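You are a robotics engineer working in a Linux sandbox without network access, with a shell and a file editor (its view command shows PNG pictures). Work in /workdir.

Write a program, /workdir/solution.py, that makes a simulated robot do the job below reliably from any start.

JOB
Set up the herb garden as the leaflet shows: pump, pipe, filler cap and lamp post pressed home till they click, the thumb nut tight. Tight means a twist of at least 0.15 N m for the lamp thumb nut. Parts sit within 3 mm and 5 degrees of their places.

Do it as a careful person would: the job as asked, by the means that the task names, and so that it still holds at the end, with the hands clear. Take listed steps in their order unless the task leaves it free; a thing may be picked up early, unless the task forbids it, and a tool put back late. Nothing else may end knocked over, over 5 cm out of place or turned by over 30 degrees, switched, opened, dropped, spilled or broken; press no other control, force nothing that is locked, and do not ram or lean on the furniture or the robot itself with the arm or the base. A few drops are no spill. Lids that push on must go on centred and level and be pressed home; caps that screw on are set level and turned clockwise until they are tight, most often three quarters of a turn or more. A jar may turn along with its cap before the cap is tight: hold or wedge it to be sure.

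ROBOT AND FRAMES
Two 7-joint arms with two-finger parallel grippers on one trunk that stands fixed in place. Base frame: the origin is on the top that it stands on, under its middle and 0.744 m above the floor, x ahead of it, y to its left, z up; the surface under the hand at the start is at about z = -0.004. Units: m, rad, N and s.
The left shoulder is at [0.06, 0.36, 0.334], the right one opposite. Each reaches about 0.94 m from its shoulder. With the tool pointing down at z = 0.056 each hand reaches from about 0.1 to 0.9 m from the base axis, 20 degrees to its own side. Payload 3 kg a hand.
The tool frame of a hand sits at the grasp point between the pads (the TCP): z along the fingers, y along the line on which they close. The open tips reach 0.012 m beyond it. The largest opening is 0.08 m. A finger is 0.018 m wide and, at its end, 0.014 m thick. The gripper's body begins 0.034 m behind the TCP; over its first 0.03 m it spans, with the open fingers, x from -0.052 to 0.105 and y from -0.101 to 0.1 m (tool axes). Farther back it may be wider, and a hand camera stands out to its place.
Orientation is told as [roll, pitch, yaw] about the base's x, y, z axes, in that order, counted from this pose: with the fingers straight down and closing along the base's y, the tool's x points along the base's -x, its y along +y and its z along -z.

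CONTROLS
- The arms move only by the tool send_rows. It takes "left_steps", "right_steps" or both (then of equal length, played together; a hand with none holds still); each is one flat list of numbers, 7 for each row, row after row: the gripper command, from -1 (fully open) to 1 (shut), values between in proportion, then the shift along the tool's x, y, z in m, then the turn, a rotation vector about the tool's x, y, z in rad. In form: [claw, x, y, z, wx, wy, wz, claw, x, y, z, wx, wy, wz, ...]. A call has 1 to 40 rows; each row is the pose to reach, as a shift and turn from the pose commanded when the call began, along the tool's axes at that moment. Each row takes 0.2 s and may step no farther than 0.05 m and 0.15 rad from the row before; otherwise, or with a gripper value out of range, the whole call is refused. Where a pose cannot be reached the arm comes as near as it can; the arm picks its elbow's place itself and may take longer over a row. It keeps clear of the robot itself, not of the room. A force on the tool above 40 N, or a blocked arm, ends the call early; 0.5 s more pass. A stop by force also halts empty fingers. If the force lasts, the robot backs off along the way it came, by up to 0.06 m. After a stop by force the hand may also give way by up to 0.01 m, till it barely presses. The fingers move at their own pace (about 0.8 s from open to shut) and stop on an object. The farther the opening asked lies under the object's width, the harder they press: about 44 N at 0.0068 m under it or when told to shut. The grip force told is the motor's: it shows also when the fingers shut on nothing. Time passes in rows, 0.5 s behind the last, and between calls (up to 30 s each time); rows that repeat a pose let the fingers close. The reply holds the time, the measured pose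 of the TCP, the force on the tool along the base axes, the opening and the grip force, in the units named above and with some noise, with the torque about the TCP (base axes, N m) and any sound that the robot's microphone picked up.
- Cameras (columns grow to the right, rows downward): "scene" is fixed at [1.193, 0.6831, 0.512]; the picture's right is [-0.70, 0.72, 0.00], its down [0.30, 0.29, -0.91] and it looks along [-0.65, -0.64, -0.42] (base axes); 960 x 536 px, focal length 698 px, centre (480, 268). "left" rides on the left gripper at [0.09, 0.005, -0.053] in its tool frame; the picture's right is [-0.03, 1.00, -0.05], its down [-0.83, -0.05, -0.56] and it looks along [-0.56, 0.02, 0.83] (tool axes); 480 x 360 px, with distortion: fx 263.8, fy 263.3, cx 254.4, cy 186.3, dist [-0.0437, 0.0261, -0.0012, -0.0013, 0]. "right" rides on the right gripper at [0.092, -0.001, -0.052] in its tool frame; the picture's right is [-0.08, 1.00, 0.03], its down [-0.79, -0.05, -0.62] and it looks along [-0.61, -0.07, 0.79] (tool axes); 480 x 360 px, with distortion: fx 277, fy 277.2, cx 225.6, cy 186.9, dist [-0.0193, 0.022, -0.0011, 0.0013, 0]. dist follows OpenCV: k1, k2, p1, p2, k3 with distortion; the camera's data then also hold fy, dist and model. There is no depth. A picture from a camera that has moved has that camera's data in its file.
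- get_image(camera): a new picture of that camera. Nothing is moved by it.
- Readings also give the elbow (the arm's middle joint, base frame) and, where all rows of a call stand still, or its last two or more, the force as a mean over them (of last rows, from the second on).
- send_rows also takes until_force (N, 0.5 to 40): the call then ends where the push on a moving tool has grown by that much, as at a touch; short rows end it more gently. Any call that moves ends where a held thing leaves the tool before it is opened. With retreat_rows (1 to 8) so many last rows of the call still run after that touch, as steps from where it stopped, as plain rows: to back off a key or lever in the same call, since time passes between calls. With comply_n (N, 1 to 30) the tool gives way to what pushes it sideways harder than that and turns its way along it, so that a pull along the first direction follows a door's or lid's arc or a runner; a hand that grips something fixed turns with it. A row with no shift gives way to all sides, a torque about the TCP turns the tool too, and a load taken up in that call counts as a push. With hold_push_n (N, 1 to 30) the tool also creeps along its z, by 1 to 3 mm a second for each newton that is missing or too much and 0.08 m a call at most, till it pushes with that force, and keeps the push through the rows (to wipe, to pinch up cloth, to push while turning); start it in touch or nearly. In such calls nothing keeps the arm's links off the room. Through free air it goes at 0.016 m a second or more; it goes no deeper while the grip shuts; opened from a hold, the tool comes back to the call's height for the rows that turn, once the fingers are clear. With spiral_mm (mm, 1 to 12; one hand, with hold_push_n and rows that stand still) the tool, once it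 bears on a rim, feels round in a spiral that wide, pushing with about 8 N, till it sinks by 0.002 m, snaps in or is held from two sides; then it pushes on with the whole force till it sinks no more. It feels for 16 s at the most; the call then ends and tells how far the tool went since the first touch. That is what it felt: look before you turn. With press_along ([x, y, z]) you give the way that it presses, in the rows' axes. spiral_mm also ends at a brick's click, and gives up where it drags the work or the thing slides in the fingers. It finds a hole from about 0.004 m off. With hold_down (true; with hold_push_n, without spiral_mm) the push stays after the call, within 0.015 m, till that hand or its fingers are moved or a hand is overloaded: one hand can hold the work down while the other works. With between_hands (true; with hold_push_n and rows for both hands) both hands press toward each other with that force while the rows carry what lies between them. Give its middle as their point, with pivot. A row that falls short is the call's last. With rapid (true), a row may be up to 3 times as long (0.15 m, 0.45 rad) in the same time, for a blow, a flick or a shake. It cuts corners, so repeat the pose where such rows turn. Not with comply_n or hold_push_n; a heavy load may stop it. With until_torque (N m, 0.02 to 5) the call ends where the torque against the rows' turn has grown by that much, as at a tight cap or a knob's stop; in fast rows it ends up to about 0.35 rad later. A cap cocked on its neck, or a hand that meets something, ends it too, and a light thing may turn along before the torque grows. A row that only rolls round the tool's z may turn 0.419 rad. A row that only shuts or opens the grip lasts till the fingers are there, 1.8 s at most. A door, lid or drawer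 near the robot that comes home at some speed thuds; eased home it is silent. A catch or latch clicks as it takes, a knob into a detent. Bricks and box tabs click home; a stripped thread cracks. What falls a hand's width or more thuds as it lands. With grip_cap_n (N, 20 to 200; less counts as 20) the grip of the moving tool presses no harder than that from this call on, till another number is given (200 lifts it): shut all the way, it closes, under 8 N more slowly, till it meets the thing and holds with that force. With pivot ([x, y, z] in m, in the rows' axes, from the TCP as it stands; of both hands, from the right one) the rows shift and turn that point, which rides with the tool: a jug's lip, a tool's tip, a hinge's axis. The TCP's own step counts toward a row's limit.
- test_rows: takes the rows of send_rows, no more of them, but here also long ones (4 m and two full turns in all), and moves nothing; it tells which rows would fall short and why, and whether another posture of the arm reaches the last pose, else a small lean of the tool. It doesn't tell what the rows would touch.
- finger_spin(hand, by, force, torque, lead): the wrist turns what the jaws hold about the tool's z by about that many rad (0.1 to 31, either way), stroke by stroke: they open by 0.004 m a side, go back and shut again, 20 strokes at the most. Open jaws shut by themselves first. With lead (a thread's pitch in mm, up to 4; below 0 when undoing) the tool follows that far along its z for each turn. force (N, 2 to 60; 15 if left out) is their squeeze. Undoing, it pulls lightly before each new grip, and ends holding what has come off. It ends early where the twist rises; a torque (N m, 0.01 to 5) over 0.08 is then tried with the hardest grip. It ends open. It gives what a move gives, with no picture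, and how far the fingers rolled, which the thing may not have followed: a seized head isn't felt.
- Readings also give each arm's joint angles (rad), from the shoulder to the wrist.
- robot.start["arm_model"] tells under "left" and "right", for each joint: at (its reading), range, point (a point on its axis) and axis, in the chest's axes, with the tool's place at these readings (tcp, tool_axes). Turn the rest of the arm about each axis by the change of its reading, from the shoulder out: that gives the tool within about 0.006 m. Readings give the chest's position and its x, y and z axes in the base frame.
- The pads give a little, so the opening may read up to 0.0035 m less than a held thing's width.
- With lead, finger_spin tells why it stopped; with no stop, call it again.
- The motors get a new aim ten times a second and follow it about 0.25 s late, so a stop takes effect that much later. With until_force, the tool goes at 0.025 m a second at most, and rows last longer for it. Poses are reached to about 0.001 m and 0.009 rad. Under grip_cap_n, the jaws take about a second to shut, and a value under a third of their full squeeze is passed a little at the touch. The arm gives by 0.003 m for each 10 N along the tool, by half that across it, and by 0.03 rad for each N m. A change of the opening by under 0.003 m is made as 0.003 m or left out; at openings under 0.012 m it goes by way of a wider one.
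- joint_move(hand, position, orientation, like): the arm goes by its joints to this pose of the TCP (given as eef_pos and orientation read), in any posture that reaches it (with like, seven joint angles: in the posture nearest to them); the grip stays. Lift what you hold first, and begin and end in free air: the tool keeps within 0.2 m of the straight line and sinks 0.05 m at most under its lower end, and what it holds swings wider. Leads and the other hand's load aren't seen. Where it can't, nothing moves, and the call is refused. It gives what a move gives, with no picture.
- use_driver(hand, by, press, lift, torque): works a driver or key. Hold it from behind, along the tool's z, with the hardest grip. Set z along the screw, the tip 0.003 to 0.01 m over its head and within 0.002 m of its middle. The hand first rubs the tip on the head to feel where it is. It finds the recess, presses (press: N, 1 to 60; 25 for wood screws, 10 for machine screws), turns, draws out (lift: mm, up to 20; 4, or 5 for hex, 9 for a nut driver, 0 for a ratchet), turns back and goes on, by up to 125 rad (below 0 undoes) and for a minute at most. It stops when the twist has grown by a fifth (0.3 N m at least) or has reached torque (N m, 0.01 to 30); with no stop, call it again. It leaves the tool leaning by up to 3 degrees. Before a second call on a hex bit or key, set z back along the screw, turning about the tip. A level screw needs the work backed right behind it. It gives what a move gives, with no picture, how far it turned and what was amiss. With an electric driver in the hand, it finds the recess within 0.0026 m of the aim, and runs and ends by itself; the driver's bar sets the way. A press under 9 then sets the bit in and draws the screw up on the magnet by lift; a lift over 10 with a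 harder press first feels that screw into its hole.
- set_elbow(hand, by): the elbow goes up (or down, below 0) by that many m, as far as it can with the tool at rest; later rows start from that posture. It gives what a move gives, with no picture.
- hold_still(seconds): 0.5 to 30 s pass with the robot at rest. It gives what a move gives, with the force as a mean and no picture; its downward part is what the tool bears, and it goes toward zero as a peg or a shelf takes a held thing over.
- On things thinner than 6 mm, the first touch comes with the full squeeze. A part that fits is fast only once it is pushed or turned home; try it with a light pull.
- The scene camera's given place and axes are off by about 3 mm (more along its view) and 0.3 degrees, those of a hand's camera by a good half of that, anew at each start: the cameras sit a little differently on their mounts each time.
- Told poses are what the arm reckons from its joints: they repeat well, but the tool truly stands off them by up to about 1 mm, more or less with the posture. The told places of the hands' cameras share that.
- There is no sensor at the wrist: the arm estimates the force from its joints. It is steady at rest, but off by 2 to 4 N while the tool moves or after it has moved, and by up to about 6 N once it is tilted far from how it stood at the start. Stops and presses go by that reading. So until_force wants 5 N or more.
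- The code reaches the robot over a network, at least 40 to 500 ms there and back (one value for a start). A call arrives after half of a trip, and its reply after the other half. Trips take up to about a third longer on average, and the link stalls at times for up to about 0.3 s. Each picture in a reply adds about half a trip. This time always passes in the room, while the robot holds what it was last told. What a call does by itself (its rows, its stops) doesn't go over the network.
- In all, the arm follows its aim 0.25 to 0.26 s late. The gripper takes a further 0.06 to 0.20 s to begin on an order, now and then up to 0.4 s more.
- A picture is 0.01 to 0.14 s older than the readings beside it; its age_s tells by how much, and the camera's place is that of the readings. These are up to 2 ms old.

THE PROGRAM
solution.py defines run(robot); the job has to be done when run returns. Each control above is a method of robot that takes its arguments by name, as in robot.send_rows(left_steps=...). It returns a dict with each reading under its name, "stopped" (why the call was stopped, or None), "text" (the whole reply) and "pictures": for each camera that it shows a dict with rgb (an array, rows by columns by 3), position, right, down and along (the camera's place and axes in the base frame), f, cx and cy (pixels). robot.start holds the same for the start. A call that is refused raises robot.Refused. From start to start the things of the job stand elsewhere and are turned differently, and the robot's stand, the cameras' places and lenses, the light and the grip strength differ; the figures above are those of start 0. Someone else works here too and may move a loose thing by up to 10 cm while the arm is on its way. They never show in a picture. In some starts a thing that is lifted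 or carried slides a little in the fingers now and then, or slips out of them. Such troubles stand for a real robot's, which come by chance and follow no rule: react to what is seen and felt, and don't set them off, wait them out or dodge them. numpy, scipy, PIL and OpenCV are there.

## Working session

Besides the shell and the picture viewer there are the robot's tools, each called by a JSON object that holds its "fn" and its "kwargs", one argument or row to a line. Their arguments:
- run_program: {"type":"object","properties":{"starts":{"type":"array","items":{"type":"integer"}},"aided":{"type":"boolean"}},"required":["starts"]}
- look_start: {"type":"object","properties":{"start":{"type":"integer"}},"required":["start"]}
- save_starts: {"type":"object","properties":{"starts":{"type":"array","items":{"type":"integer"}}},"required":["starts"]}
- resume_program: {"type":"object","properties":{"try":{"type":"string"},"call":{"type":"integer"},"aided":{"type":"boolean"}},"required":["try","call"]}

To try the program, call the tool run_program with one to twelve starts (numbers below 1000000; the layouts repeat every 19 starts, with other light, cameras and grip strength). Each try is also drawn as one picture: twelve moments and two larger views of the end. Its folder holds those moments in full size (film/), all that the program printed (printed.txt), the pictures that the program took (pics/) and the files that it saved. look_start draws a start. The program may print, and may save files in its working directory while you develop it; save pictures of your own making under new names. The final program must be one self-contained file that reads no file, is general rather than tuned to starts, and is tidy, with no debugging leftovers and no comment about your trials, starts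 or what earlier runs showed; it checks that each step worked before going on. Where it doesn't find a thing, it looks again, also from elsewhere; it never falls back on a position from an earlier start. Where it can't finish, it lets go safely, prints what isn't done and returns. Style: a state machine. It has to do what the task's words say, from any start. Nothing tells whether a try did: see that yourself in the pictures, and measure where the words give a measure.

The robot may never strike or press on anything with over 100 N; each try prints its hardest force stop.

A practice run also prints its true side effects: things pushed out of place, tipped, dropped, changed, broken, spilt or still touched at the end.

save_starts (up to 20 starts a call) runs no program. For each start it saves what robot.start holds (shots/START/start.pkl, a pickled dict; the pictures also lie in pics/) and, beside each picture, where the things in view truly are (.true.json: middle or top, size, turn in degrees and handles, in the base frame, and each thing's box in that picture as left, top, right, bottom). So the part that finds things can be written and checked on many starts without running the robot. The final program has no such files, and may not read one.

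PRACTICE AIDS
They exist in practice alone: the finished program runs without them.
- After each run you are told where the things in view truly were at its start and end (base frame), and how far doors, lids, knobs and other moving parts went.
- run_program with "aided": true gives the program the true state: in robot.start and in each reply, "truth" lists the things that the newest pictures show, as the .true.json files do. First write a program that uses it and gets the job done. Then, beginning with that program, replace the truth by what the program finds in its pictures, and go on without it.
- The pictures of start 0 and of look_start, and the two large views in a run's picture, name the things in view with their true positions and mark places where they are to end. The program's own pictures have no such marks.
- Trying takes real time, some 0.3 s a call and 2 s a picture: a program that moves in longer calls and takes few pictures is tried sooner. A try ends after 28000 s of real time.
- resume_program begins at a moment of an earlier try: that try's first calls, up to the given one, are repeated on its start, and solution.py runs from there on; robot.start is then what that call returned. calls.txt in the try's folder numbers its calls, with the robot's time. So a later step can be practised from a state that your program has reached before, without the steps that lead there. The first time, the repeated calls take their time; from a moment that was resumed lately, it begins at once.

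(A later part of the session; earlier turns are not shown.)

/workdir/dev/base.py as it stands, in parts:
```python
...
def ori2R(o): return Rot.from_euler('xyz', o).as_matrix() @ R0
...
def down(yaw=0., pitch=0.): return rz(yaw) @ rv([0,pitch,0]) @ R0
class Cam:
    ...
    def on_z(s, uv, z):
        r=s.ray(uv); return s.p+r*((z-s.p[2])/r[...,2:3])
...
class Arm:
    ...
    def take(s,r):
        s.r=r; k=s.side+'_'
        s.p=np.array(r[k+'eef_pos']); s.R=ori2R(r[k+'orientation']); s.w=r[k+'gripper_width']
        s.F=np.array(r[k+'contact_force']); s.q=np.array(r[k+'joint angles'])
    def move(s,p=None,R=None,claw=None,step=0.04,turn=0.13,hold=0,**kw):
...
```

{"fn": "run_program", "kwargs": {
  "starts": [0],
  "aided": true
}}

```text
start 0: the program ran to its end; ended at 26 s after 24 calls; force stops 0; side effects: none; picture: runs/002_start0/film.png
truly, at the start (base frame, m): herb garden tank middle [0.446, 0.039, 0.038], turned -81.0 degrees; planting deck middle [0.511, -0.349, 0.015], turned 2.0 degrees; net pot middle [0.626, -0.209, 0.026], turned -99.0 degrees; seed plug middle [0.609, -0.155, 0.031]; sprouting dome middle [0.636, -0.079, 0.02], turned 59.0 degrees; net pot middle [0.461, -0.246, 0.026], turned -8.0 degrees; seed plug middle [0.522, -0.172, 0.031]; sprouting dome middle [0.383, -0.234, 0.019], turned 83.0 degrees; net pot middle [0.56, -0.221, 0.026], turned 150.0 degrees; seed plug middle [0.48, -0.154, 0.031]; sprouting dome middle [0.642, -0.015, 0.02], turned 128.0 degrees; net pot middle [0.68, 0.13, 0.026], turned -18.0 degrees; seed plug middle [0.239, -0.25, 0.027]; sprouting dome middle [0.659, 0.055, 0.02], turned -171.0 degrees; water gauge middle [0.684, 0.265, 0.039], turned -168.0 degrees; grow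 lamp middle [0.501, 0.406, 0.011], turned 177.0 degrees
truly, at the end (base frame, m): herb garden tank middle [0.446, 0.039, 0.038], turned -81.0 degrees; planting deck middle [0.511, -0.349, 0.015], turned 2.0 degrees; net pot middle [0.626, -0.209, 0.026], turned -99.0 degrees; seed plug middle [0.609, -0.155, 0.031]; sprouting dome middle [0.636, -0.079, 0.02], turned 59.0 degrees; net pot middle [0.461, -0.246, 0.026], turned -8.0 degrees; seed plug middle [0.522, -0.172, 0.031]; sprouting dome middle [0.383, -0.234, 0.019], turned 83.0 degrees; net pot middle [0.56, -0.221, 0.026], turned 150.0 degrees; seed plug middle [0.48, -0.154, 0.031]; sprouting dome middle [0.642, -0.015, 0.02], turned 128.0 degrees; net pot middle [0.68, 0.13, 0.026], turned -18.0 degrees; seed plug middle [0.239, -0.25, 0.027]; sprouting dome middle [0.659, 0.055, 0.02], turned -171.0 degrees; water gauge middle [0.684, 0.265, 0.039], turned -168.0 degrees; grow lamp middle [0.501, 0.406, 0.011], turned 177.0 degrees
ug', 'centre': [0.522, -0.172, 0.031], 'corners': [[0.523, -0.188, 0.062], [0.535, -0.162, 0.062], [0.521, -0.155, 0.062], [0.509, -0.181, 0.062]], 'top_z': 0.062}, {'name': 'sprouting dome', 'centre': [0.383, -0.234, 0.019], 'size': [0.049, 0.049, 0.039], 'yaw': 83.0, 'tilt': 0, 'foot_top_z': [0.0, 0.039]}, {'name': 'net pot', 'centre': [0.56, -0.221, 0.026], 'size': [0.052, 0.05, 0.052], 'yaw': 150.0, 'tilt': 0, 'foot_top_z': [0.0, 0.052]}, {'name': 'seed plug', 'centre': [0.48, -0.154, 0.031], 'corners': [[0.482, -0.171, 0.062], [0.492, -0.144, 0.062], [0.479, -0.139, 0.062], [0.468, -0.165, 0.062]], 'top_z': 0.062}, {'name': 'sprouting dome', 'centre': [0.642, -0.015, 0.02], 'size': [0.049, 0.049, 0.039], 'yaw': 128.0, 'tilt': 0, 'foot_top_z': [0.0, 0.039]}, {'name':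 'net pot', 'centre': [0.68, 0.13, 0.026], 'size': [0.052, 0.05, 0.052], 'yaw': -18.0, 'tilt': 0, 'foot_top_z': [0.0, 0.052]}, {'name': 'seed plug', 'centre': [0.239, -0.25, 0.027], 'corners': [[0.245, -0.265, 0.058], [0.255, -0.254, 0.058], [0.233, -0.235, 0.058], [0.224, -0.246, 0.058]], 'top_z': 0.058}, {'name': 'sprouting dome', 'centre': [0.659, 0.055, 0.02], 'size': [0.049, 0.049, 0.039], 'yaw': -171.0, 'tilt': 0, 'foot_top_z': [0.0, 0.039]}, {'name': 'water gauge', 'centre': [0.684, 0.265, 0.039], 'size': [0.026, 0.026, 0.078], 'yaw': -168.0, 'tilt': 0, 'foot_top_z': [0.0, 0.078]}, {'name': 'grow lamp', 'centre': [0.501, 0.406, 0.011], 'size': [0.224, 0.148, 0.022], 'yaw': 177.0, 'tilt': 0, 'foot_top_z': [0.0, 0.023]}]} dict_keys([])
None [0.3524 0.0229 0.3032] [ 0.513 -0.152  0.255  2.285  0.257  1.236 -2.491] dict_keys([])
None [0.2164 0.1299 0.2919] [ 0.599 -0.726  0.222  2.791  0.363  1.307 -2.524] dict_keys([])
None [0.2165 0.0198 0.2927] [ 0.656 -0.415  0.354  2.557  0.415  1.19  -2.365] dict_keys([])
None [ 0.2163 -0.0908  0.2925] [ 0.679 -0.103  0.457  2.269  0.349  1.126 -2.183] dict_keys([])
None [ 0.2516 -0.0905  0.2122] [ 0.654  0.077  0.442  2.3    0.293  0.934 -2.236] dict_keys([])
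None [0.2508 0.0197 0.2122] [ 0.6   -0.206  0.374  2.599  0.4    0.946 -2.445] dict_keys([])
None [0.2515 0.1296 0.2119] [ 0.522 -0.475  0.267  2.84   0.386  1.021 -2.634] dict_keys([])
None [0.2786 0.1295 0.1363] [ 0.496 -0.23   0.326  2.902  0.339  0.592 -2.623] dict_keys([])
None [0.2783 0.0191 0.1361] [ 5.430e-01  2.000e-03  4.350e-01  2.649e+00  2.220e-01  5.900e-01
 -2.351e+00] dict_keys([])
None [ 0.2788 -0.0903  0.1358] [ 0.63   0.244  0.454  2.344  0.04   0.653 -2.096] dict_keys([])
```

```bash
cd /workdir; ls runs/002_start0 runs/002_start0/pics runs/002_start0/film; head -c 2500 runs/002_start0/printed.txt; echo; head -5 runs/002_start0/calls.txt | cut -c1-300
cat > dev/mont.py <<'EOF'
import sys
from PIL import Image, ImageDraw
def mont(files,out,cols=3,scale=1.0,crop=None):
    ims=[Image.open(f).convert('RGB') for f in files]
    if crop: ims=[i.crop(crop) for i in ims]
    w=int(ims[0].width*scale);h=int(ims[0].height*scale)
    W=Image.new('RGB',(w*cols,h*((len(ims)+cols-1)//cols)))
    for k,(i,f) in enumerate(zip(ims,files)):
        i=i.resize((w,h),Image.BICUBIC); d=ImageDraw.Draw(i); d.text((3,3),f.split('/')[-1],fill=(255,0,255))
        W.paste(i,((k%cols)*w,(k//cols)*h))
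    W.save(out)
if __name__=='__main__':
    a=sys.argv[1:]; crop=None
    if a[0].startswith('crop='): crop=tuple(int(x) for x in a[0][5:].split(',')); a=a[1:]
    mont(a[2:],'/workdir/tmp/m.png',int(a[0]),float(a[1]),crop)
EOF
python3 dev/mont.py 2 2 $(ls runs/002_start0/pics/*left.png | sed -n '2,5p')
```

```text
runs/002_start0:
calls.txt
film
film.png
pics
printed.txt
solution.py

runs/002_start0/film:
00_0s.png
01_6s.png
02_6s.png
03_13s.png
04_13s.png
05_19s.png
06_19s.png
07_25s.png
08_25s.png
09_26s.png
10_26s.png
11_26s.png

runs/002_start0/pics:
000_left.json
000_left.png
000_right.json
000_right.png
000_scene.json
000_scene.png
006_left.json
006_left.png
009_left.json
009_left.png
011_left.json
011_left.png
013_left.json
013_left.png
015_left.json
015_left.png
018_left.json
018_left.png
020_left.json
020_left.png
022_left.json
022_left.png
024_left.json
024_left.png
027_left.json
027_left.png
028_scene.json
028_scene.png
/workdir/runs/002_start0 ['.link', 'solution.py', 'printed.txt', 'pics'] True 2
{'stopped': None, 'text': "clock: 9.1\nleft_eef_pos: [0.4995, 0.0502, 0.35]\nleft_orientation: [-0.002, -0.002, -3.102]\nleft_contact_force: [0.4, -0.1, -2.8]\nleft_torque: [0.07, 0.11, -0.03]\nleft_gripper_width: 0.08\nleft_grip_force: 0.0\nleft_joint angles: [0.422, -0.042, 0.188, 2.07, 0.009, 1.115, -2.494]\nleft_elbow: [0.1151, 0.318, 0.6529]\nright_eef_pos: [0.5007, -0.449, 0.3496]\nright_orientation: [-0.002, -0.002, 0.002]\nright_contact_force: [0.1, -0.6, -1.1]\nright_torque: [-0.13, 0.01, -0.09]\nright_gripper_width: 0.08\nright_grip_force: 0.0\nright_joint angles: [-0.012, -0.314, -0.175, 2.358, -0.061, 1.093, -0.15]\nright_elbow: [0.039, -0.374, 0.6602]\nleft joints allow a turn about the tool's z of: [1.047, -4.538]\nchest position: [-0.0002, 0.0, 0.334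]\nchest axes: [[1.0, 0.0, 0.0], [0.0, 1.0, 0.0], [0.0, 0.0, 1.0]]", 'clock': 9.1, 'left_eef_pos': [0.4995, 0.0502, 0.35], 'left_orientation': [-0.002, -0.002, -3.102], 'left_contact_force': [0.4, -0.1, -2.8], 'left_torque': [0.07, 0.11, -0.03], 'left_gripper_width': 0.08, 'left_grip_force': 0.0, 'left_joint angles': [0.422, -0.042, 0.188, 2.07, 0.009, 1.115, -2.494], 'left_elbow': [0.1151, 0.318, 0.6529], 'right_eef_pos': [0.5007, -0.449, 0.3496], 'right_orientation': [-0.002, -0.002, 0.002], 'right_contact_force': [0.1, -0.6, -1.1], 'right_torque': [-0.13, 0.01, -0.09], 'right_gripper_width': 0.08, 'right_grip_force': 0.0, 'right_joint angles': [-0.012, -0.314, -0.175, 2.358, -0.061, 1.093, -0.15], 'right_elbow': [0.039, -0.374, 0.6602], "left joints allow a turn about the tool's z of": [1.047, -4.538], 'chest position': [-0.0002, 0.0, 0.334], 'chest axes': [[1.0, 0.0, 0.0], [0.0, 1.0, 0.0], [0.0, 0.0, 1.0]], 'truth': [{'name': 'herb garden tank', 'centre': [0.446, 0.039, 0.038], 'size': [0.294, 0.166, 0.084], 'yaw': -81.0, 'tilt': 0, 'foot_top_z': [-0.004, 0.08]}, {'name': 'planting deck', 'centre': [0.511, -0.349, 0.015], 'size': [0.279, 0.119, 0.03], 'yaw': 2.0, 'tilt': 0, 'foot_top_z': [0.0, 0.03]}, {'name': 'net pot', 'centre': [0.626, -0.209, 0.026], 'size': [0.052, 0.05, 0.052], 'yaw': -99.0, 'tilt': 0, 'foot_top_z': [0.0, 0.052]}, {'name': 'seed plug', 'centre': [0.609, -0.155, 0.031], 'corners': [[0.616, -0.169, 0.062], [0.625, -0.158, 0.062], [0.602, -0.14, 0.062], [0.593, -0.152, 0.062]], 'top_z': 0.062}, {'name': 'sprouting dome', 'centre': [0.636, -0.079, 0.02], 'size': [0.049, 0.049, 0.039], 'yaw': 59.
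1 2.8 s send_rows
2 6.0 s send_rows
3 9.1 s send_rows
4 10.8 s send_rows
5 10.9 s get_image
```

View /workdir/tmp/m.png

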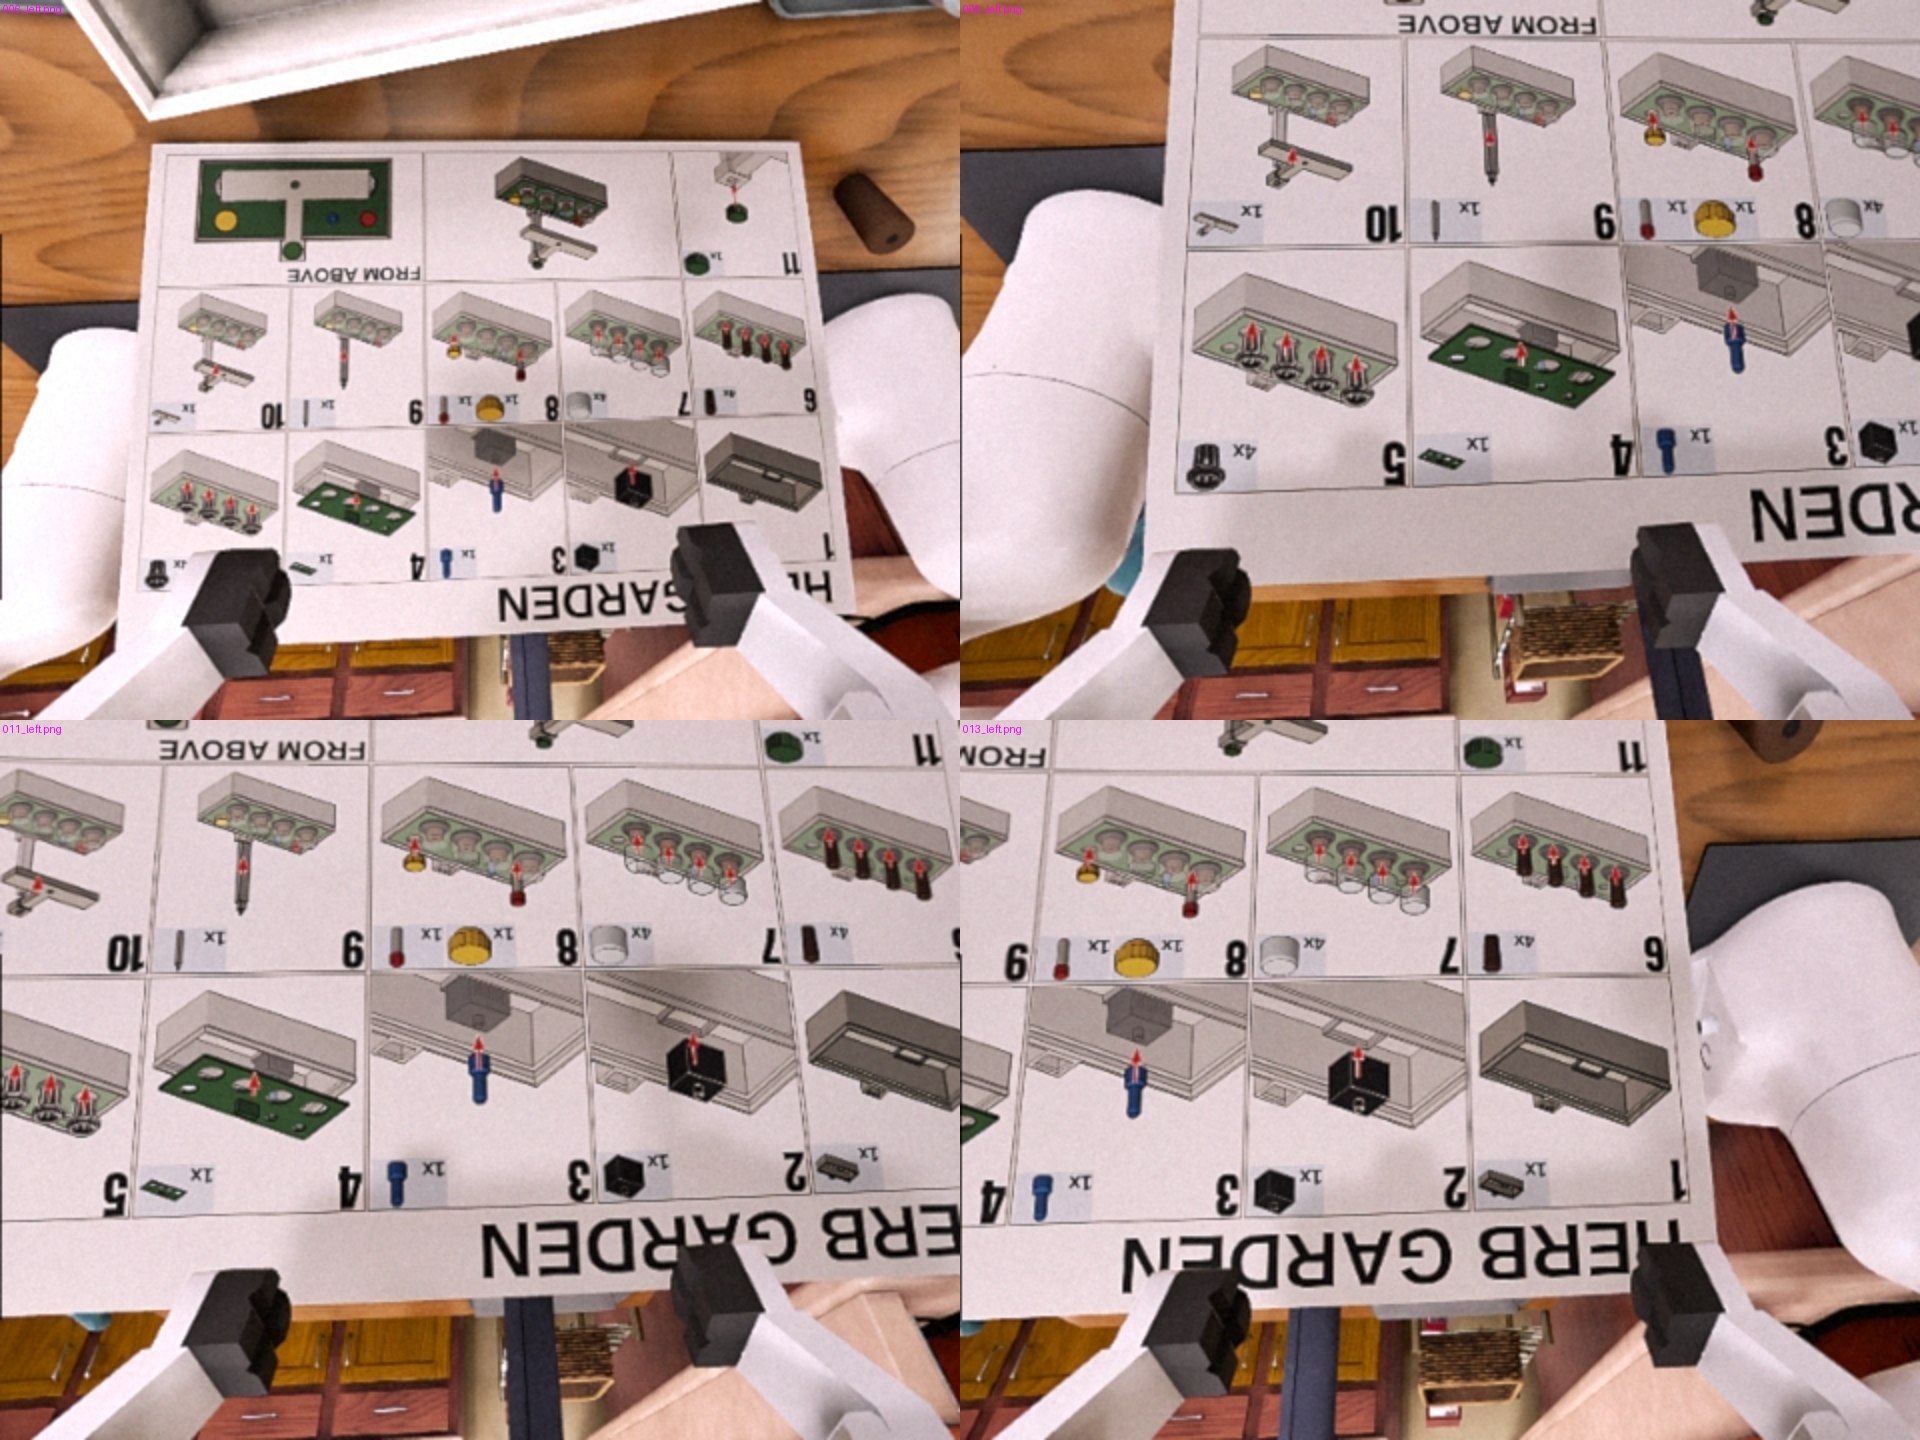

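```bash
cd /workdir; python3 - <<'EOF'
from PIL import Image
W=Image.new('RGB',(1920,720))
for k,n in enumerate(['022','027']):
    W.paste(Image.open(f'runs/002_start0/pics/{n}_left.png').rotate(180).resize((960,720),Image.BICUBIC),(k*960,0))
W.save('tmp/m.png')
EOF
```

```text
(no output)
```

View /workdir/tmp/m.png

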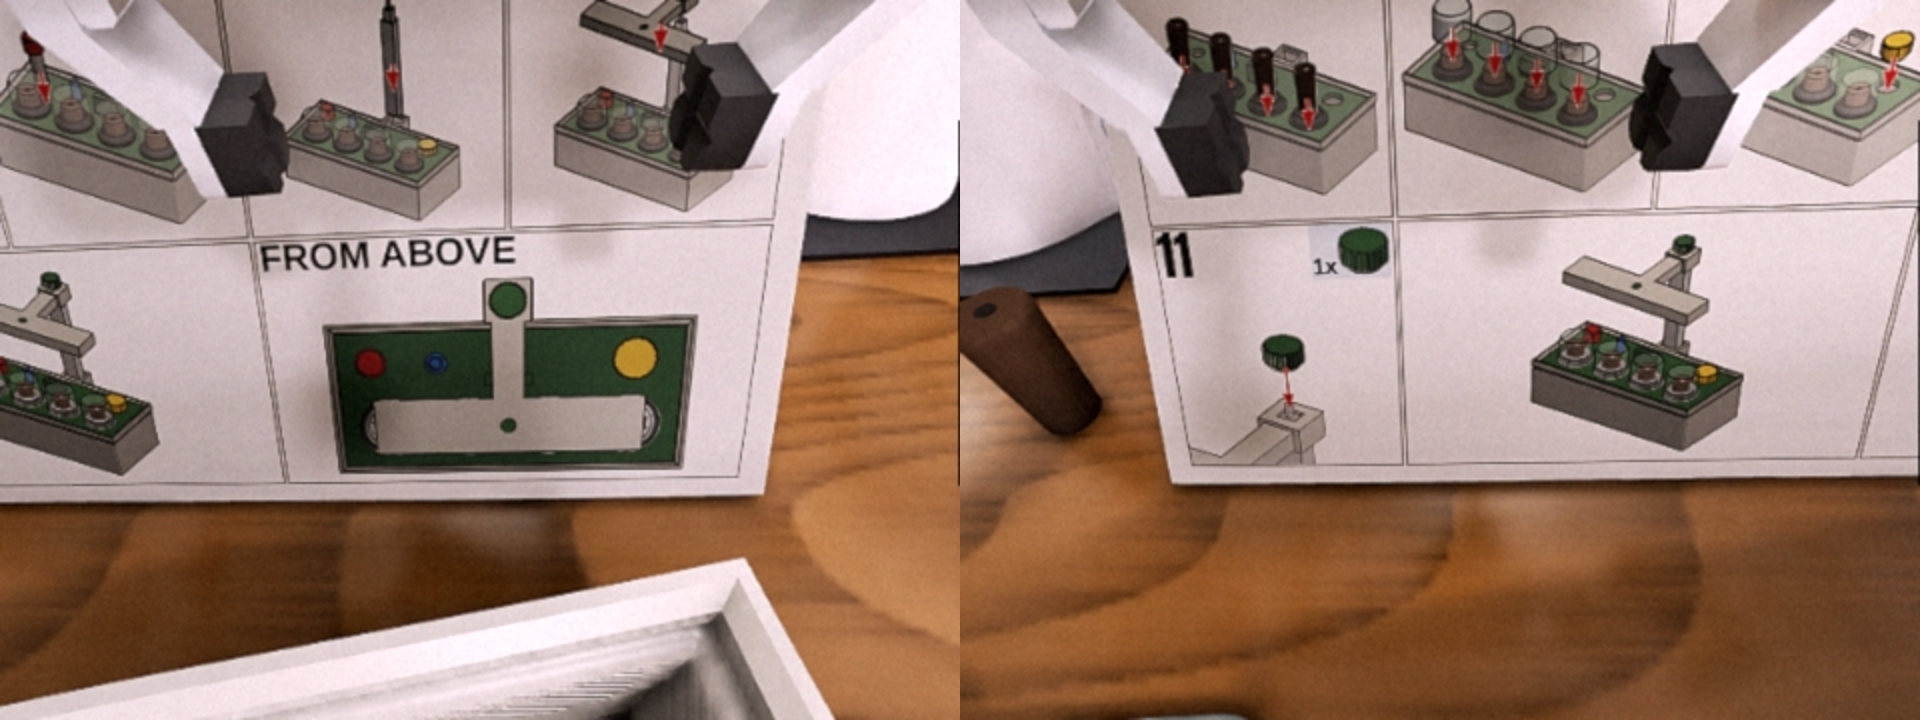

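View /workdir/runs/002_start0/film.png

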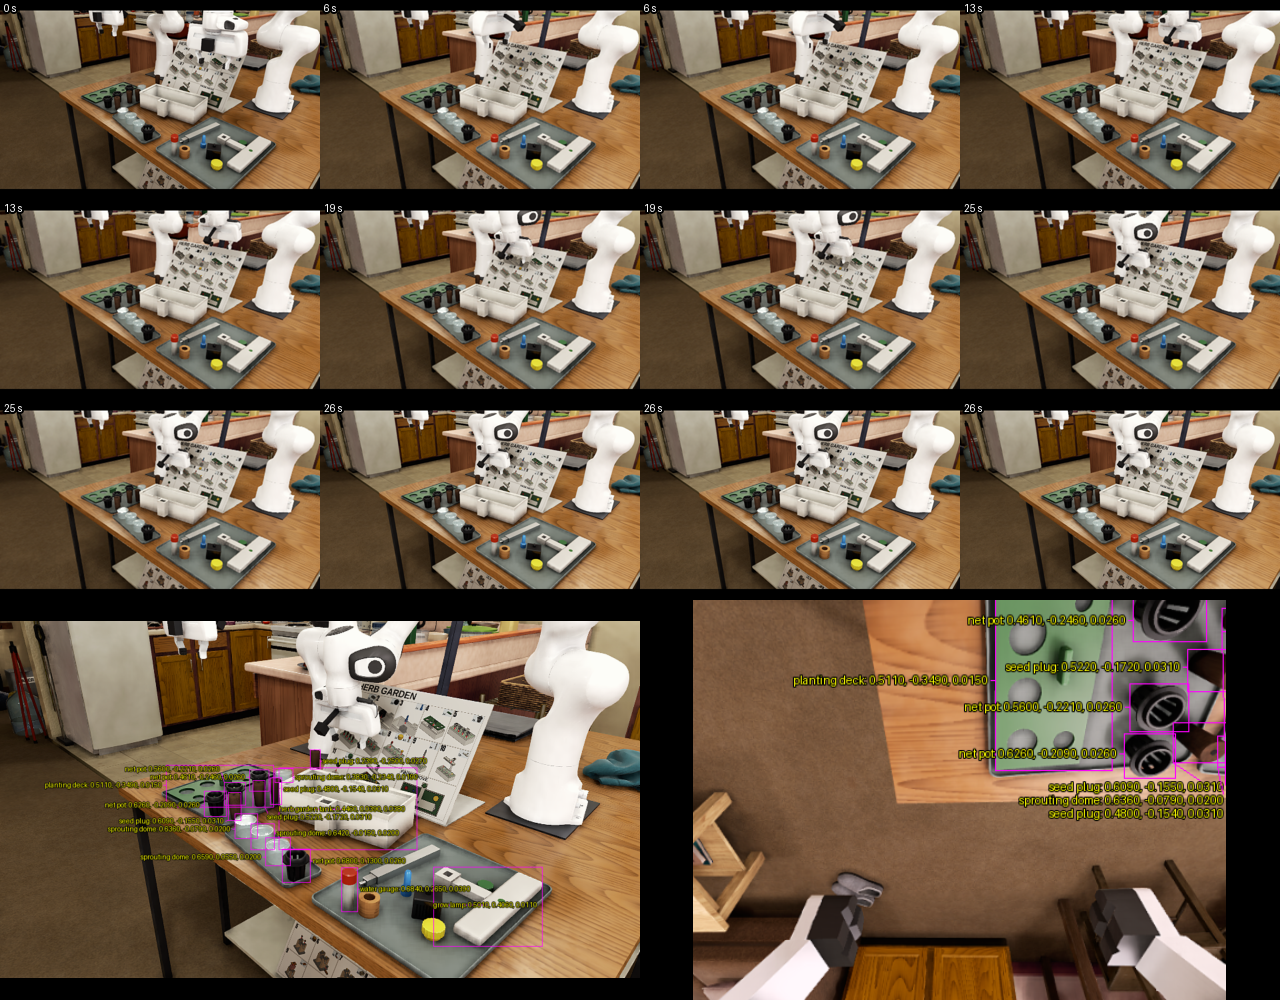

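```bash
cd /workdir; python3 - <<'EOF'
import sys,json; sys.path.insert(0,'/workdir/dev')
from base import *
d=pickle.load(open(f'/workdir/shots/0/start.pkl','rb'))
c=Cam(d['pictures']['scene'])
for n,uv,z in [('pump',(641,425),.02),('pipe',(610,405),.007),('cap',(650,460),.02),('nut',(727,396),.012),('post1',(545,392),.01),('post2',(655,342),.015),('sleeve',(553,425),.02),('socket',(489,268),.08),('collar',(672,379),.022)]:
    print(n,c.on_z([uv],z).round(3))
P=[]
for s in range(19):
    for t in json.load(open(f'shots/{s}/pics/000_scene.true.json'))['things']:
        P.append(t['centre'])
        if t.get('tilt',0) or t['name'] in('water gauge',): print(s,t['name'],t['centre'],t.get('size'),t.get('tilt'))
P=np.array(P);print(P.min(0),P.max(0))
EOF
pip list 2>/dev/null | head -50; which gcc cc g++; free -g
cat > dev/e2.py <<'EOF'
def run(robot):
    A={k:Arm(robot,k) for k in('left','right')}
    out=[]; t0=time.time()
    def look(side,name,t,yaw,pitch,d):
        a=A[side]; R=down(yaw,pitch)
        c=Cam(robot.start['pictures'][side]); Rs=ori2R(robot.start[side+'_orientation'])
        off=Rs.T@(c.p-robot.start[side+'_eef_pos']); al=Rs.T@(c.R@np.array([0,-0.1,1]))
        p=np.array(t)-R@al*d-R@off
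        r=a.move(p,R,hold=1); t1=time.time()
        r=robot.get_image(camera=side); a.take(r)
        print(len(out),name,yaw,pitch,a.p,round(time.time()-t1,1),round(time.time()-t0,1))
        out.append(dict(name=name,side=side,pic=r['pictures'][side],p=a.p,R=a.R,w=a.w,truth=r.get('truth')))
    A['right'].move([0.5,-0.45,0.35])
    Y=[1.5,0,-1.5,-3.0]
    for name,t,d in [('pump',[0.609,0.352,0.02],0.15),('pipe',[0.60,0.305,0.02],0.15),('cap',[0.66,0.40,0.015],0.145),('nut',[0.47,0.40,0.01],0.125),('collar',[0.51,0.33,0.02],0.13),('stud',[0.62,0.235,0.01],0.17),('gauge',[0.684,0.265,0.04],0.14)]:
        for y in Y: look('left',name,t,y,0,d)
        Y=Y[::-1]
    for y in Y: look('left','lamp',[0.51,0.35,0.01],y,0.3,0.25)
    Y=Y[::-1]
    for y in Y: look('left','tank',[0.446,0.039,0.06],y,0.4,0.25)
    Y=Y[::-1]
    for y in Y: look('left','socket',[0.513,0.05,0.07],y,0.2,0.13)
    Y=Y[::-1]
    for y in Y: look('left','holder',[0.45,0.09,0.0],y,0.4,0.21)
    A['left'].move([0.5,0.3,0.3])
    Y=[-1.5,0,1.5,3.0]
    for y in Y: look('right','deck',[0.511,-0.349,0.01],y,0.3,0.22)
    Y=Y[::-1]
    for name,t,d in [('pot',[0.59,-0.2,0.03],0.15),('dome',[0.642,-0.015,0.02],0.165)]:
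        for y in Y: look('right',name,t,y,0,d)
        Y=Y[::-1]
    pickle.dump(out,open('views.pkl','wb'))
EOF
cat dev/base.py dev/e2.py > solution.py
```

```text
pump [[0.601 0.362 0.02 ]]
pipe [[0.578 0.305 0.007]]
cap [[0.646 0.401 0.02 ]]
nut [[0.468 0.401 0.012]]
post1 [[0.615 0.233 0.01 ]]
post2 [[0.421 0.27  0.015]]
sleeve [[0.671 0.29  0.02 ]]
socket [[0.506 0.032 0.08 ]]
collar [[0.496 0.34  0.022]]
0 water gauge [0.684, 0.265, 0.039] [0.026, 0.026, 0.078] 0
1 water gauge [0.716, 0.138, 0.04] [0.026, 0.026, 0.078] 0
2 water gauge [0.713, 0.134, 0.033] [0.023, 0.023, 0.07] 0
3 water gauge [0.546, -0.254, 0.035] [0.024, 0.024, 0.073] 0
4 water gauge [0.666, 0.116, 0.032] [0.023, 0.023, 0.069] 0
5 water gauge [0.612, -0.177, 0.034] [0.024, 0.024, 0.073] 0
6 water gauge [0.586, -0.271, 0.029] [0.023, 0.023, 0.069] 0
7 water gauge [0.735, 0.065, 0.029] [0.023, 0.023, 0.069] 0
8 water gauge [0.748, 0.106, 0.028] [0.024, 0.024, 0.072] 0
9 water gauge [0.538, 0.229, 0.039] [0.024, 0.024, 0.073] 0
10 water gauge [0.651, 0.271, 0.041] [0.026, 0.026, 0.078] 0
11 water gauge [0.737, -0.157, 0.039] [0.024, 0.024, 0.072] 0
12 water gauge [0.543, -0.354, 0.035] [0.025, 0.025, 0.076] 0
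13 water gauge [0.775, -0.132, 0.039] [0.024, 0.024, 0.072] 0
14 water gauge [0.525, -0.252, 0.04] [0.025, 0.025, 0.077] 0
15 water gauge [0.644, -0.149, 0.04] [0.026, 0.026, 0.078] 0
16 water gauge [0.747, 0.185, 0.027] [0.023, 0.023, 0.071] 0
17 water gauge [0.548, -0.216, 0.041] [0.026, 0.026, 0.079] 0
18 water gauge [0.675, 0.284, 0.038] [0.024, 0.024, 0.074] 0
[ 0.228 -0.523  0.004] [0.794 0.454 0.041]
               total        used        free      shared  buff/cache   available
Mem:               3           0           3           0           0           3
Swap:              0           0           0which: no gcc in (/usr/local/sbin:/usr/local/bin:/usr/sbin:/usr/bin:/sbin:/bin)
which: no cc in (/usr/local/sbin:/usr/local/bin:/usr/sbin:/usr/bin:/sbin:/bin)
which: no g++ in (/usr/local/sbin:/usr/local/bin:/usr/sbin:/usr/bin:/sbin:/bin)
```

```bash
cd /workdir; sed -i "s/\[0.609,0.352,0.02\]/[0.601,0.362,0.02]/; s/\[0.60,0.305,0.02\]/[0.578,0.305,0.02]/; s/\[0.66,0.40,0.015\]/[0.646,0.401,0.015]/; s/\[0.51,0.33,0.02\]/[0.496,0.34,0.02]/" dev/e2.py; cat dev/base.py dev/e2.py > solution.py; python3 -c "import torch" ; python3 -c "import numba"; python3 -c "import matplotlib; print('mpl')"; python3 --version
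```

```text
Python 3.13.15
Traceback (most recent call last):
  File "<string>", line 1, in <module>
    import torch
ModuleNotFoundError: No module named 'torch'
Traceback (most recent call last):
  File "<string>", line 1, in <module>
    import numba
ModuleNotFoundError: No module named 'numba'
Traceback (most recent call last):
  File "<string>", line 1, in <module>
    import matplotlib; print('mpl')
    ^^^^^^^^^^^^^^^^^
ModuleNotFoundError: No module named 'matplotlib'
```

{"fn": "run_program", "kwargs": {
  "starts": [0],
  "aided": true
}}

```text
start 0: the program crashed; ended at 6 s after 3 calls; force stops 0; side effects: none; picture: runs/003_start0/film.png
truly, at the start (base frame, m): herb garden tank middle [0.446, 0.039, 0.038], turned -81.0 degrees; planting deck middle [0.511, -0.349, 0.015], turned 2.0 degrees; net pot middle [0.626, -0.209, 0.026], turned -99.0 degrees; seed plug middle [0.609, -0.155, 0.031]; sprouting dome middle [0.636, -0.079, 0.02], turned 59.0 degrees; net pot middle [0.461, -0.246, 0.026], turned -8.0 degrees; seed plug middle [0.522, -0.172, 0.031]; sprouting dome middle [0.383, -0.234, 0.019], turned 83.0 degrees; net pot middle [0.56, -0.221, 0.026], turned 150.0 degrees; seed plug middle [0.48, -0.154, 0.031]; sprouting dome middle [0.642, -0.015, 0.02], turned 128.0 degrees; net pot middle [0.68, 0.13, 0.026], turned -18.0 degrees; seed plug middle [0.239, -0.25, 0.027]; sprouting dome middle [0.659, 0.055, 0.02], turned -171.0 degrees; water gauge middle [0.684, 0.265, 0.039], turned -168.0 degrees; grow lamp middle [0.501, 0.406, 0.011], turned 177.0 degrees
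truly, at the end (base frame, m): herb garden tank middle [0.446, 0.039, 0.038], turned -81.0 degrees; planting deck middle [0.511, -0.349, 0.015], turned 2.0 degrees; net pot middle [0.626, -0.209, 0.026], turned -99.0 degrees; seed plug middle [0.609, -0.155, 0.031]; sprouting dome middle [0.636, -0.079, 0.02], turned 59.0 degrees; net pot middle [0.461, -0.246, 0.026], turned -8.0 degrees; seed plug middle [0.522, -0.172, 0.031]; sprouting dome middle [0.383, -0.234, 0.019], turned 83.0 degrees; net pot middle [0.56, -0.221, 0.026], turned 150.0 degrees; seed plug middle [0.48, -0.154, 0.031]; sprouting dome middle [0.642, -0.015, 0.02], turned 128.0 degrees; net pot middle [0.68, 0.13, 0.026], turned -18.0 degrees; seed plug middle [0.239, -0.25, 0.027]; sprouting dome middle [0.659, 0.055, 0.02], turned -171.0 degrees; water gauge middle [0.684, 0.265, 0.039], turned -168.0 degrees; grow lamp middle [0.501, 0.406, 0.011], turned 177.0 degrees
Traceback (most recent call last):
  File "solution.py", line 79, in run
    for y in Y: look('left',name,t,y,0,d)
                ~~~~^^^^^^^^^^^^^^^^^^^^^
  File "solution.py", line 73, in look
    r=robot.get_image(camera=side); a.take(r)
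                                    ~~~~~~^^^
  File "solution.py", line 49, in take
    s.p=np.array(r[k+'eef_pos']); s.R=ori2R(r[k+'orientation']); s.w=r[k+'gripper_width']
                 ~^^^^^^^^^^^^^
KeyError: 'left_eef_pos'
```

```bash
cd /workdir; sed -i "s/r=robot.get_image(camera=side); a.take(r)/r=robot.get_image(camera=side)/" dev/e2.py; cat dev/base.py dev/e2.py > solution.py
```

```text
(no output)
```

{"fn": "run_program", "kwargs": {
  "starts": [0],
  "aided": true
}}

```text
start 0: the program ran to its end; ended at 188 s after 114 calls; force stops 0; side effects: none; picture: runs/004_start0/film.png
truly, at the start (base frame, m): herb garden tank middle [0.446, 0.039, 0.038], turned -81.0 degrees; planting deck middle [0.511, -0.349, 0.015], turned 2.0 degrees; net pot middle [0.626, -0.209, 0.026], turned -99.0 degrees; seed plug middle [0.609, -0.155, 0.031]; sprouting dome middle [0.636, -0.079, 0.02], turned 59.0 degrees; net pot middle [0.461, -0.246, 0.026], turned -8.0 degrees; seed plug middle [0.522, -0.172, 0.031]; sprouting dome middle [0.383, -0.234, 0.019], turned 83.0 degrees; net pot middle [0.56, -0.221, 0.026], turned 150.0 degrees; seed plug middle [0.48, -0.154, 0.031]; sprouting dome middle [0.642, -0.015, 0.02], turned 128.0 degrees; net pot middle [0.68, 0.13, 0.026], turned -18.0 degrees; seed plug middle [0.239, -0.25, 0.027]; sprouting dome middle [0.659, 0.055, 0.02], turned -171.0 degrees; water gauge middle [0.684, 0.265, 0.039], turned -168.0 degrees; grow lamp middle [0.501, 0.406, 0.011], turned 177.0 degrees
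truly, at the end (base frame, m): herb garden tank middle [0.446, 0.039, 0.038], turned -81.0 degrees; planting deck middle [0.511, -0.349, 0.015], turned 2.0 degrees; net pot middle [0.626, -0.209, 0.026], turned -99.0 degrees; seed plug middle [0.609, -0.155, 0.031]; sprouting dome middle [0.636, -0.079, 0.02], turned 59.0 degrees; seed plug middle [0.522, -0.172, 0.031]; sprouting dome middle [0.383, -0.234, 0.019], turned 83.0 degrees; net pot middle [0.56, -0.221, 0.026], turned 150.0 degrees; seed plug middle [0.48, -0.154, 0.031]; sprouting dome middle [0.642, -0.015, 0.02], turned 128.0 degrees; net pot middle [0.68, 0.13, 0.026], turned -18.0 degrees; seed plug middle [0.239, -0.25, 0.027]; sprouting dome middle [0.659, 0.055, 0.02], turned -171.0 degrees; water gauge middle [0.684, 0.265, 0.039], turned -168.0 degrees; grow lamp middle [0.501, 0.406, 0.011], turned 177.0 degrees; water pump middle [0.602, 0.369, 0.027], turned 119.0 degrees
9
4 pipe -3.0 0 [0.5591 0.3117 0.0999] 1.1 15.9
5 pipe -1.5 0 [0.5691 0.2868 0.1001] 0.8 19.0
6 pipe 0 0 [0.5956 0.2949 0.0995] 1.0 22.2
7 pipe 1.5 0 [0.5895 0.3218 0.0996] 0.8 25.4
8 cap 1.5 0 [0.657  0.4207 0.0906] 0.9 27.7
9 cap 0 0 [0.6659 0.3913 0.0904] 0.7 30.7
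10 cap -1.5 0 [0.638  0.3803 0.0904] 0.9 33.7
11 cap -3.0 0 [0.6248 0.408  0.0907] 0.6 36.5
12 nut -3.0 0 [0.4395 0.4044 0.0679] 0.8 38.7
13 nut -1.5 0 [0.4628 0.3695 0.0684] 0.6 41.7
14 nut 0 0 [0.4999 0.3915 0.0682] 0.9 44.9
15 nut 1.5 0 [0.4811 0.4289 0.0679] 0.8 48.0
16 collar 1.5 0 [0.5069 0.3662 0.0825] 0.9 49.8
17 collar 0 0 [0.5233 0.3309 0.0827] 0.6 52.9
18 collar -1.5 0 [0.4885 0.3125 0.0824] 0.8 56.2
19 collar -3.0 0 [0.468  0.3454 0.0822] 0.7 59.2
20 stud -3.0 0 [0.6109 0.2439 0.108 ] 0.9 61.5
21 stud -1.5 0 [0.6107 0.2269 0.1072] 0.7 64.4
22 stud 0 0 [0.6287 0.2247 0.1076] 1.3 68.0
23 stud 1.5 0 [0.6304 0.2422 0.1075] 1.0 71.3
24 gauge 1.5 0 [0.6957 0.2871 0.1114] 1.0 73.3
25 gauge 0 0 [0.707  0.2557 0.1111] 0.7 76.2
26 gauge -1.5 0 [0.6764 0.242  0.1117] 1.0 79.4
27 gauge -3.0 0 [0.6608 0.2717 0.1116] 0.8 82.4
28 lamp -3.0 0.3 [0.4878 0.3593 0.1794] 1.0 85.2
29 lamp -1.5 0.3 [0.4988 0.3287 0.1794] 0.7 88.6
30 lamp 0 0.3 [0.5308 0.3372 0.1795] 1.0 92.3
31 lamp 1.5 0.3 [0.5244 0.3701 0.18  ] 0.7 95.3
32 tank 1.5 0.4 [0.461  0.0753 0.2274] 1.2 98.2
33 tank 0 0.4 [0.4834 0.0265 0.2267] 1.4 101.7
34 tank -1.5 0.4 [0.4362 0.0012 0.2273] 0.9 104.8
35 tank -3.0 0.4 [0.4071 0.0466 0.2269] 0.7 107.8
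36 socket -3.0 0.2 [0.4733 0.0539 0.1254] 0.8 109.8
37 socket -1.5 0.2 [0.5073 0.0103 0.1255] 1.0 113.1
38 socket 0 0.2 [0.5531 0.0414 0.1255] 0.7 116.0
39 socket 1.5 0.2 [0.5251 0.0888 0.1263] 0.9 119.2
40 holder 1.5 0.4 [0.4643 0.1309 0.1264] 0.7 120.8
41 holder 0 0.4 [0.4918 0.0782 0.1269] 1.6 124.6
42 holder -1.5 0.4 [0.4412 0.0483 0.1273] 1.6 128.4
43 holder -3.0 0.4 [0.4077 0.0959 0.1269] 0.8 131.3
44 deck -1.5 0.3 [ 0.5283 -0.363   0.1468] 1.0 136.5
45 deck 0 0.3 [ 0.5267 -0.3324  0.1469] 0.7 139.5
46 deck 1.5 0.3 [ 0.4965 -0.3321  0.1468] 0.7 142.5
47 deck 3.0 0.3 [ 0.4937 -0.3624  0.1466] 0.9 145.5
48 pot 3.0 0 [ 0.5772 -0.2098  0.1058] 0.7 147.9
49 pot 1.5 0 [ 0.5797 -0.1868  0.1055] 1.1 151.5
50 pot 0 0 [ 0.6015 -0.188   0.1058] 1.0 154.8
51 pot -1.5 0 [ 0.6021 -0.2097  0.106 ] 0.8 157.9
52 dome -1.5 0 [ 0.654  -0.017   0.1086] 0.7 160.1
53 dome 0 0 [ 0.6454 -0.0017  0.1091] 1.0 163.2
54 dome 1.5 0 [ 0.63   -0.0102  0.1089] 0.8 166.2
55 dome 3.0 0 [ 0.6373 -0.0262  0.1086] 0.8 169.3
```

```bash
cd /workdir; ls runs; python3 dev/mont.py 4 1 $(ls runs/004_start0/pics/*left.png | sed -n '2,17p')
```

```text
002_start0
003_start0
004_start0
```

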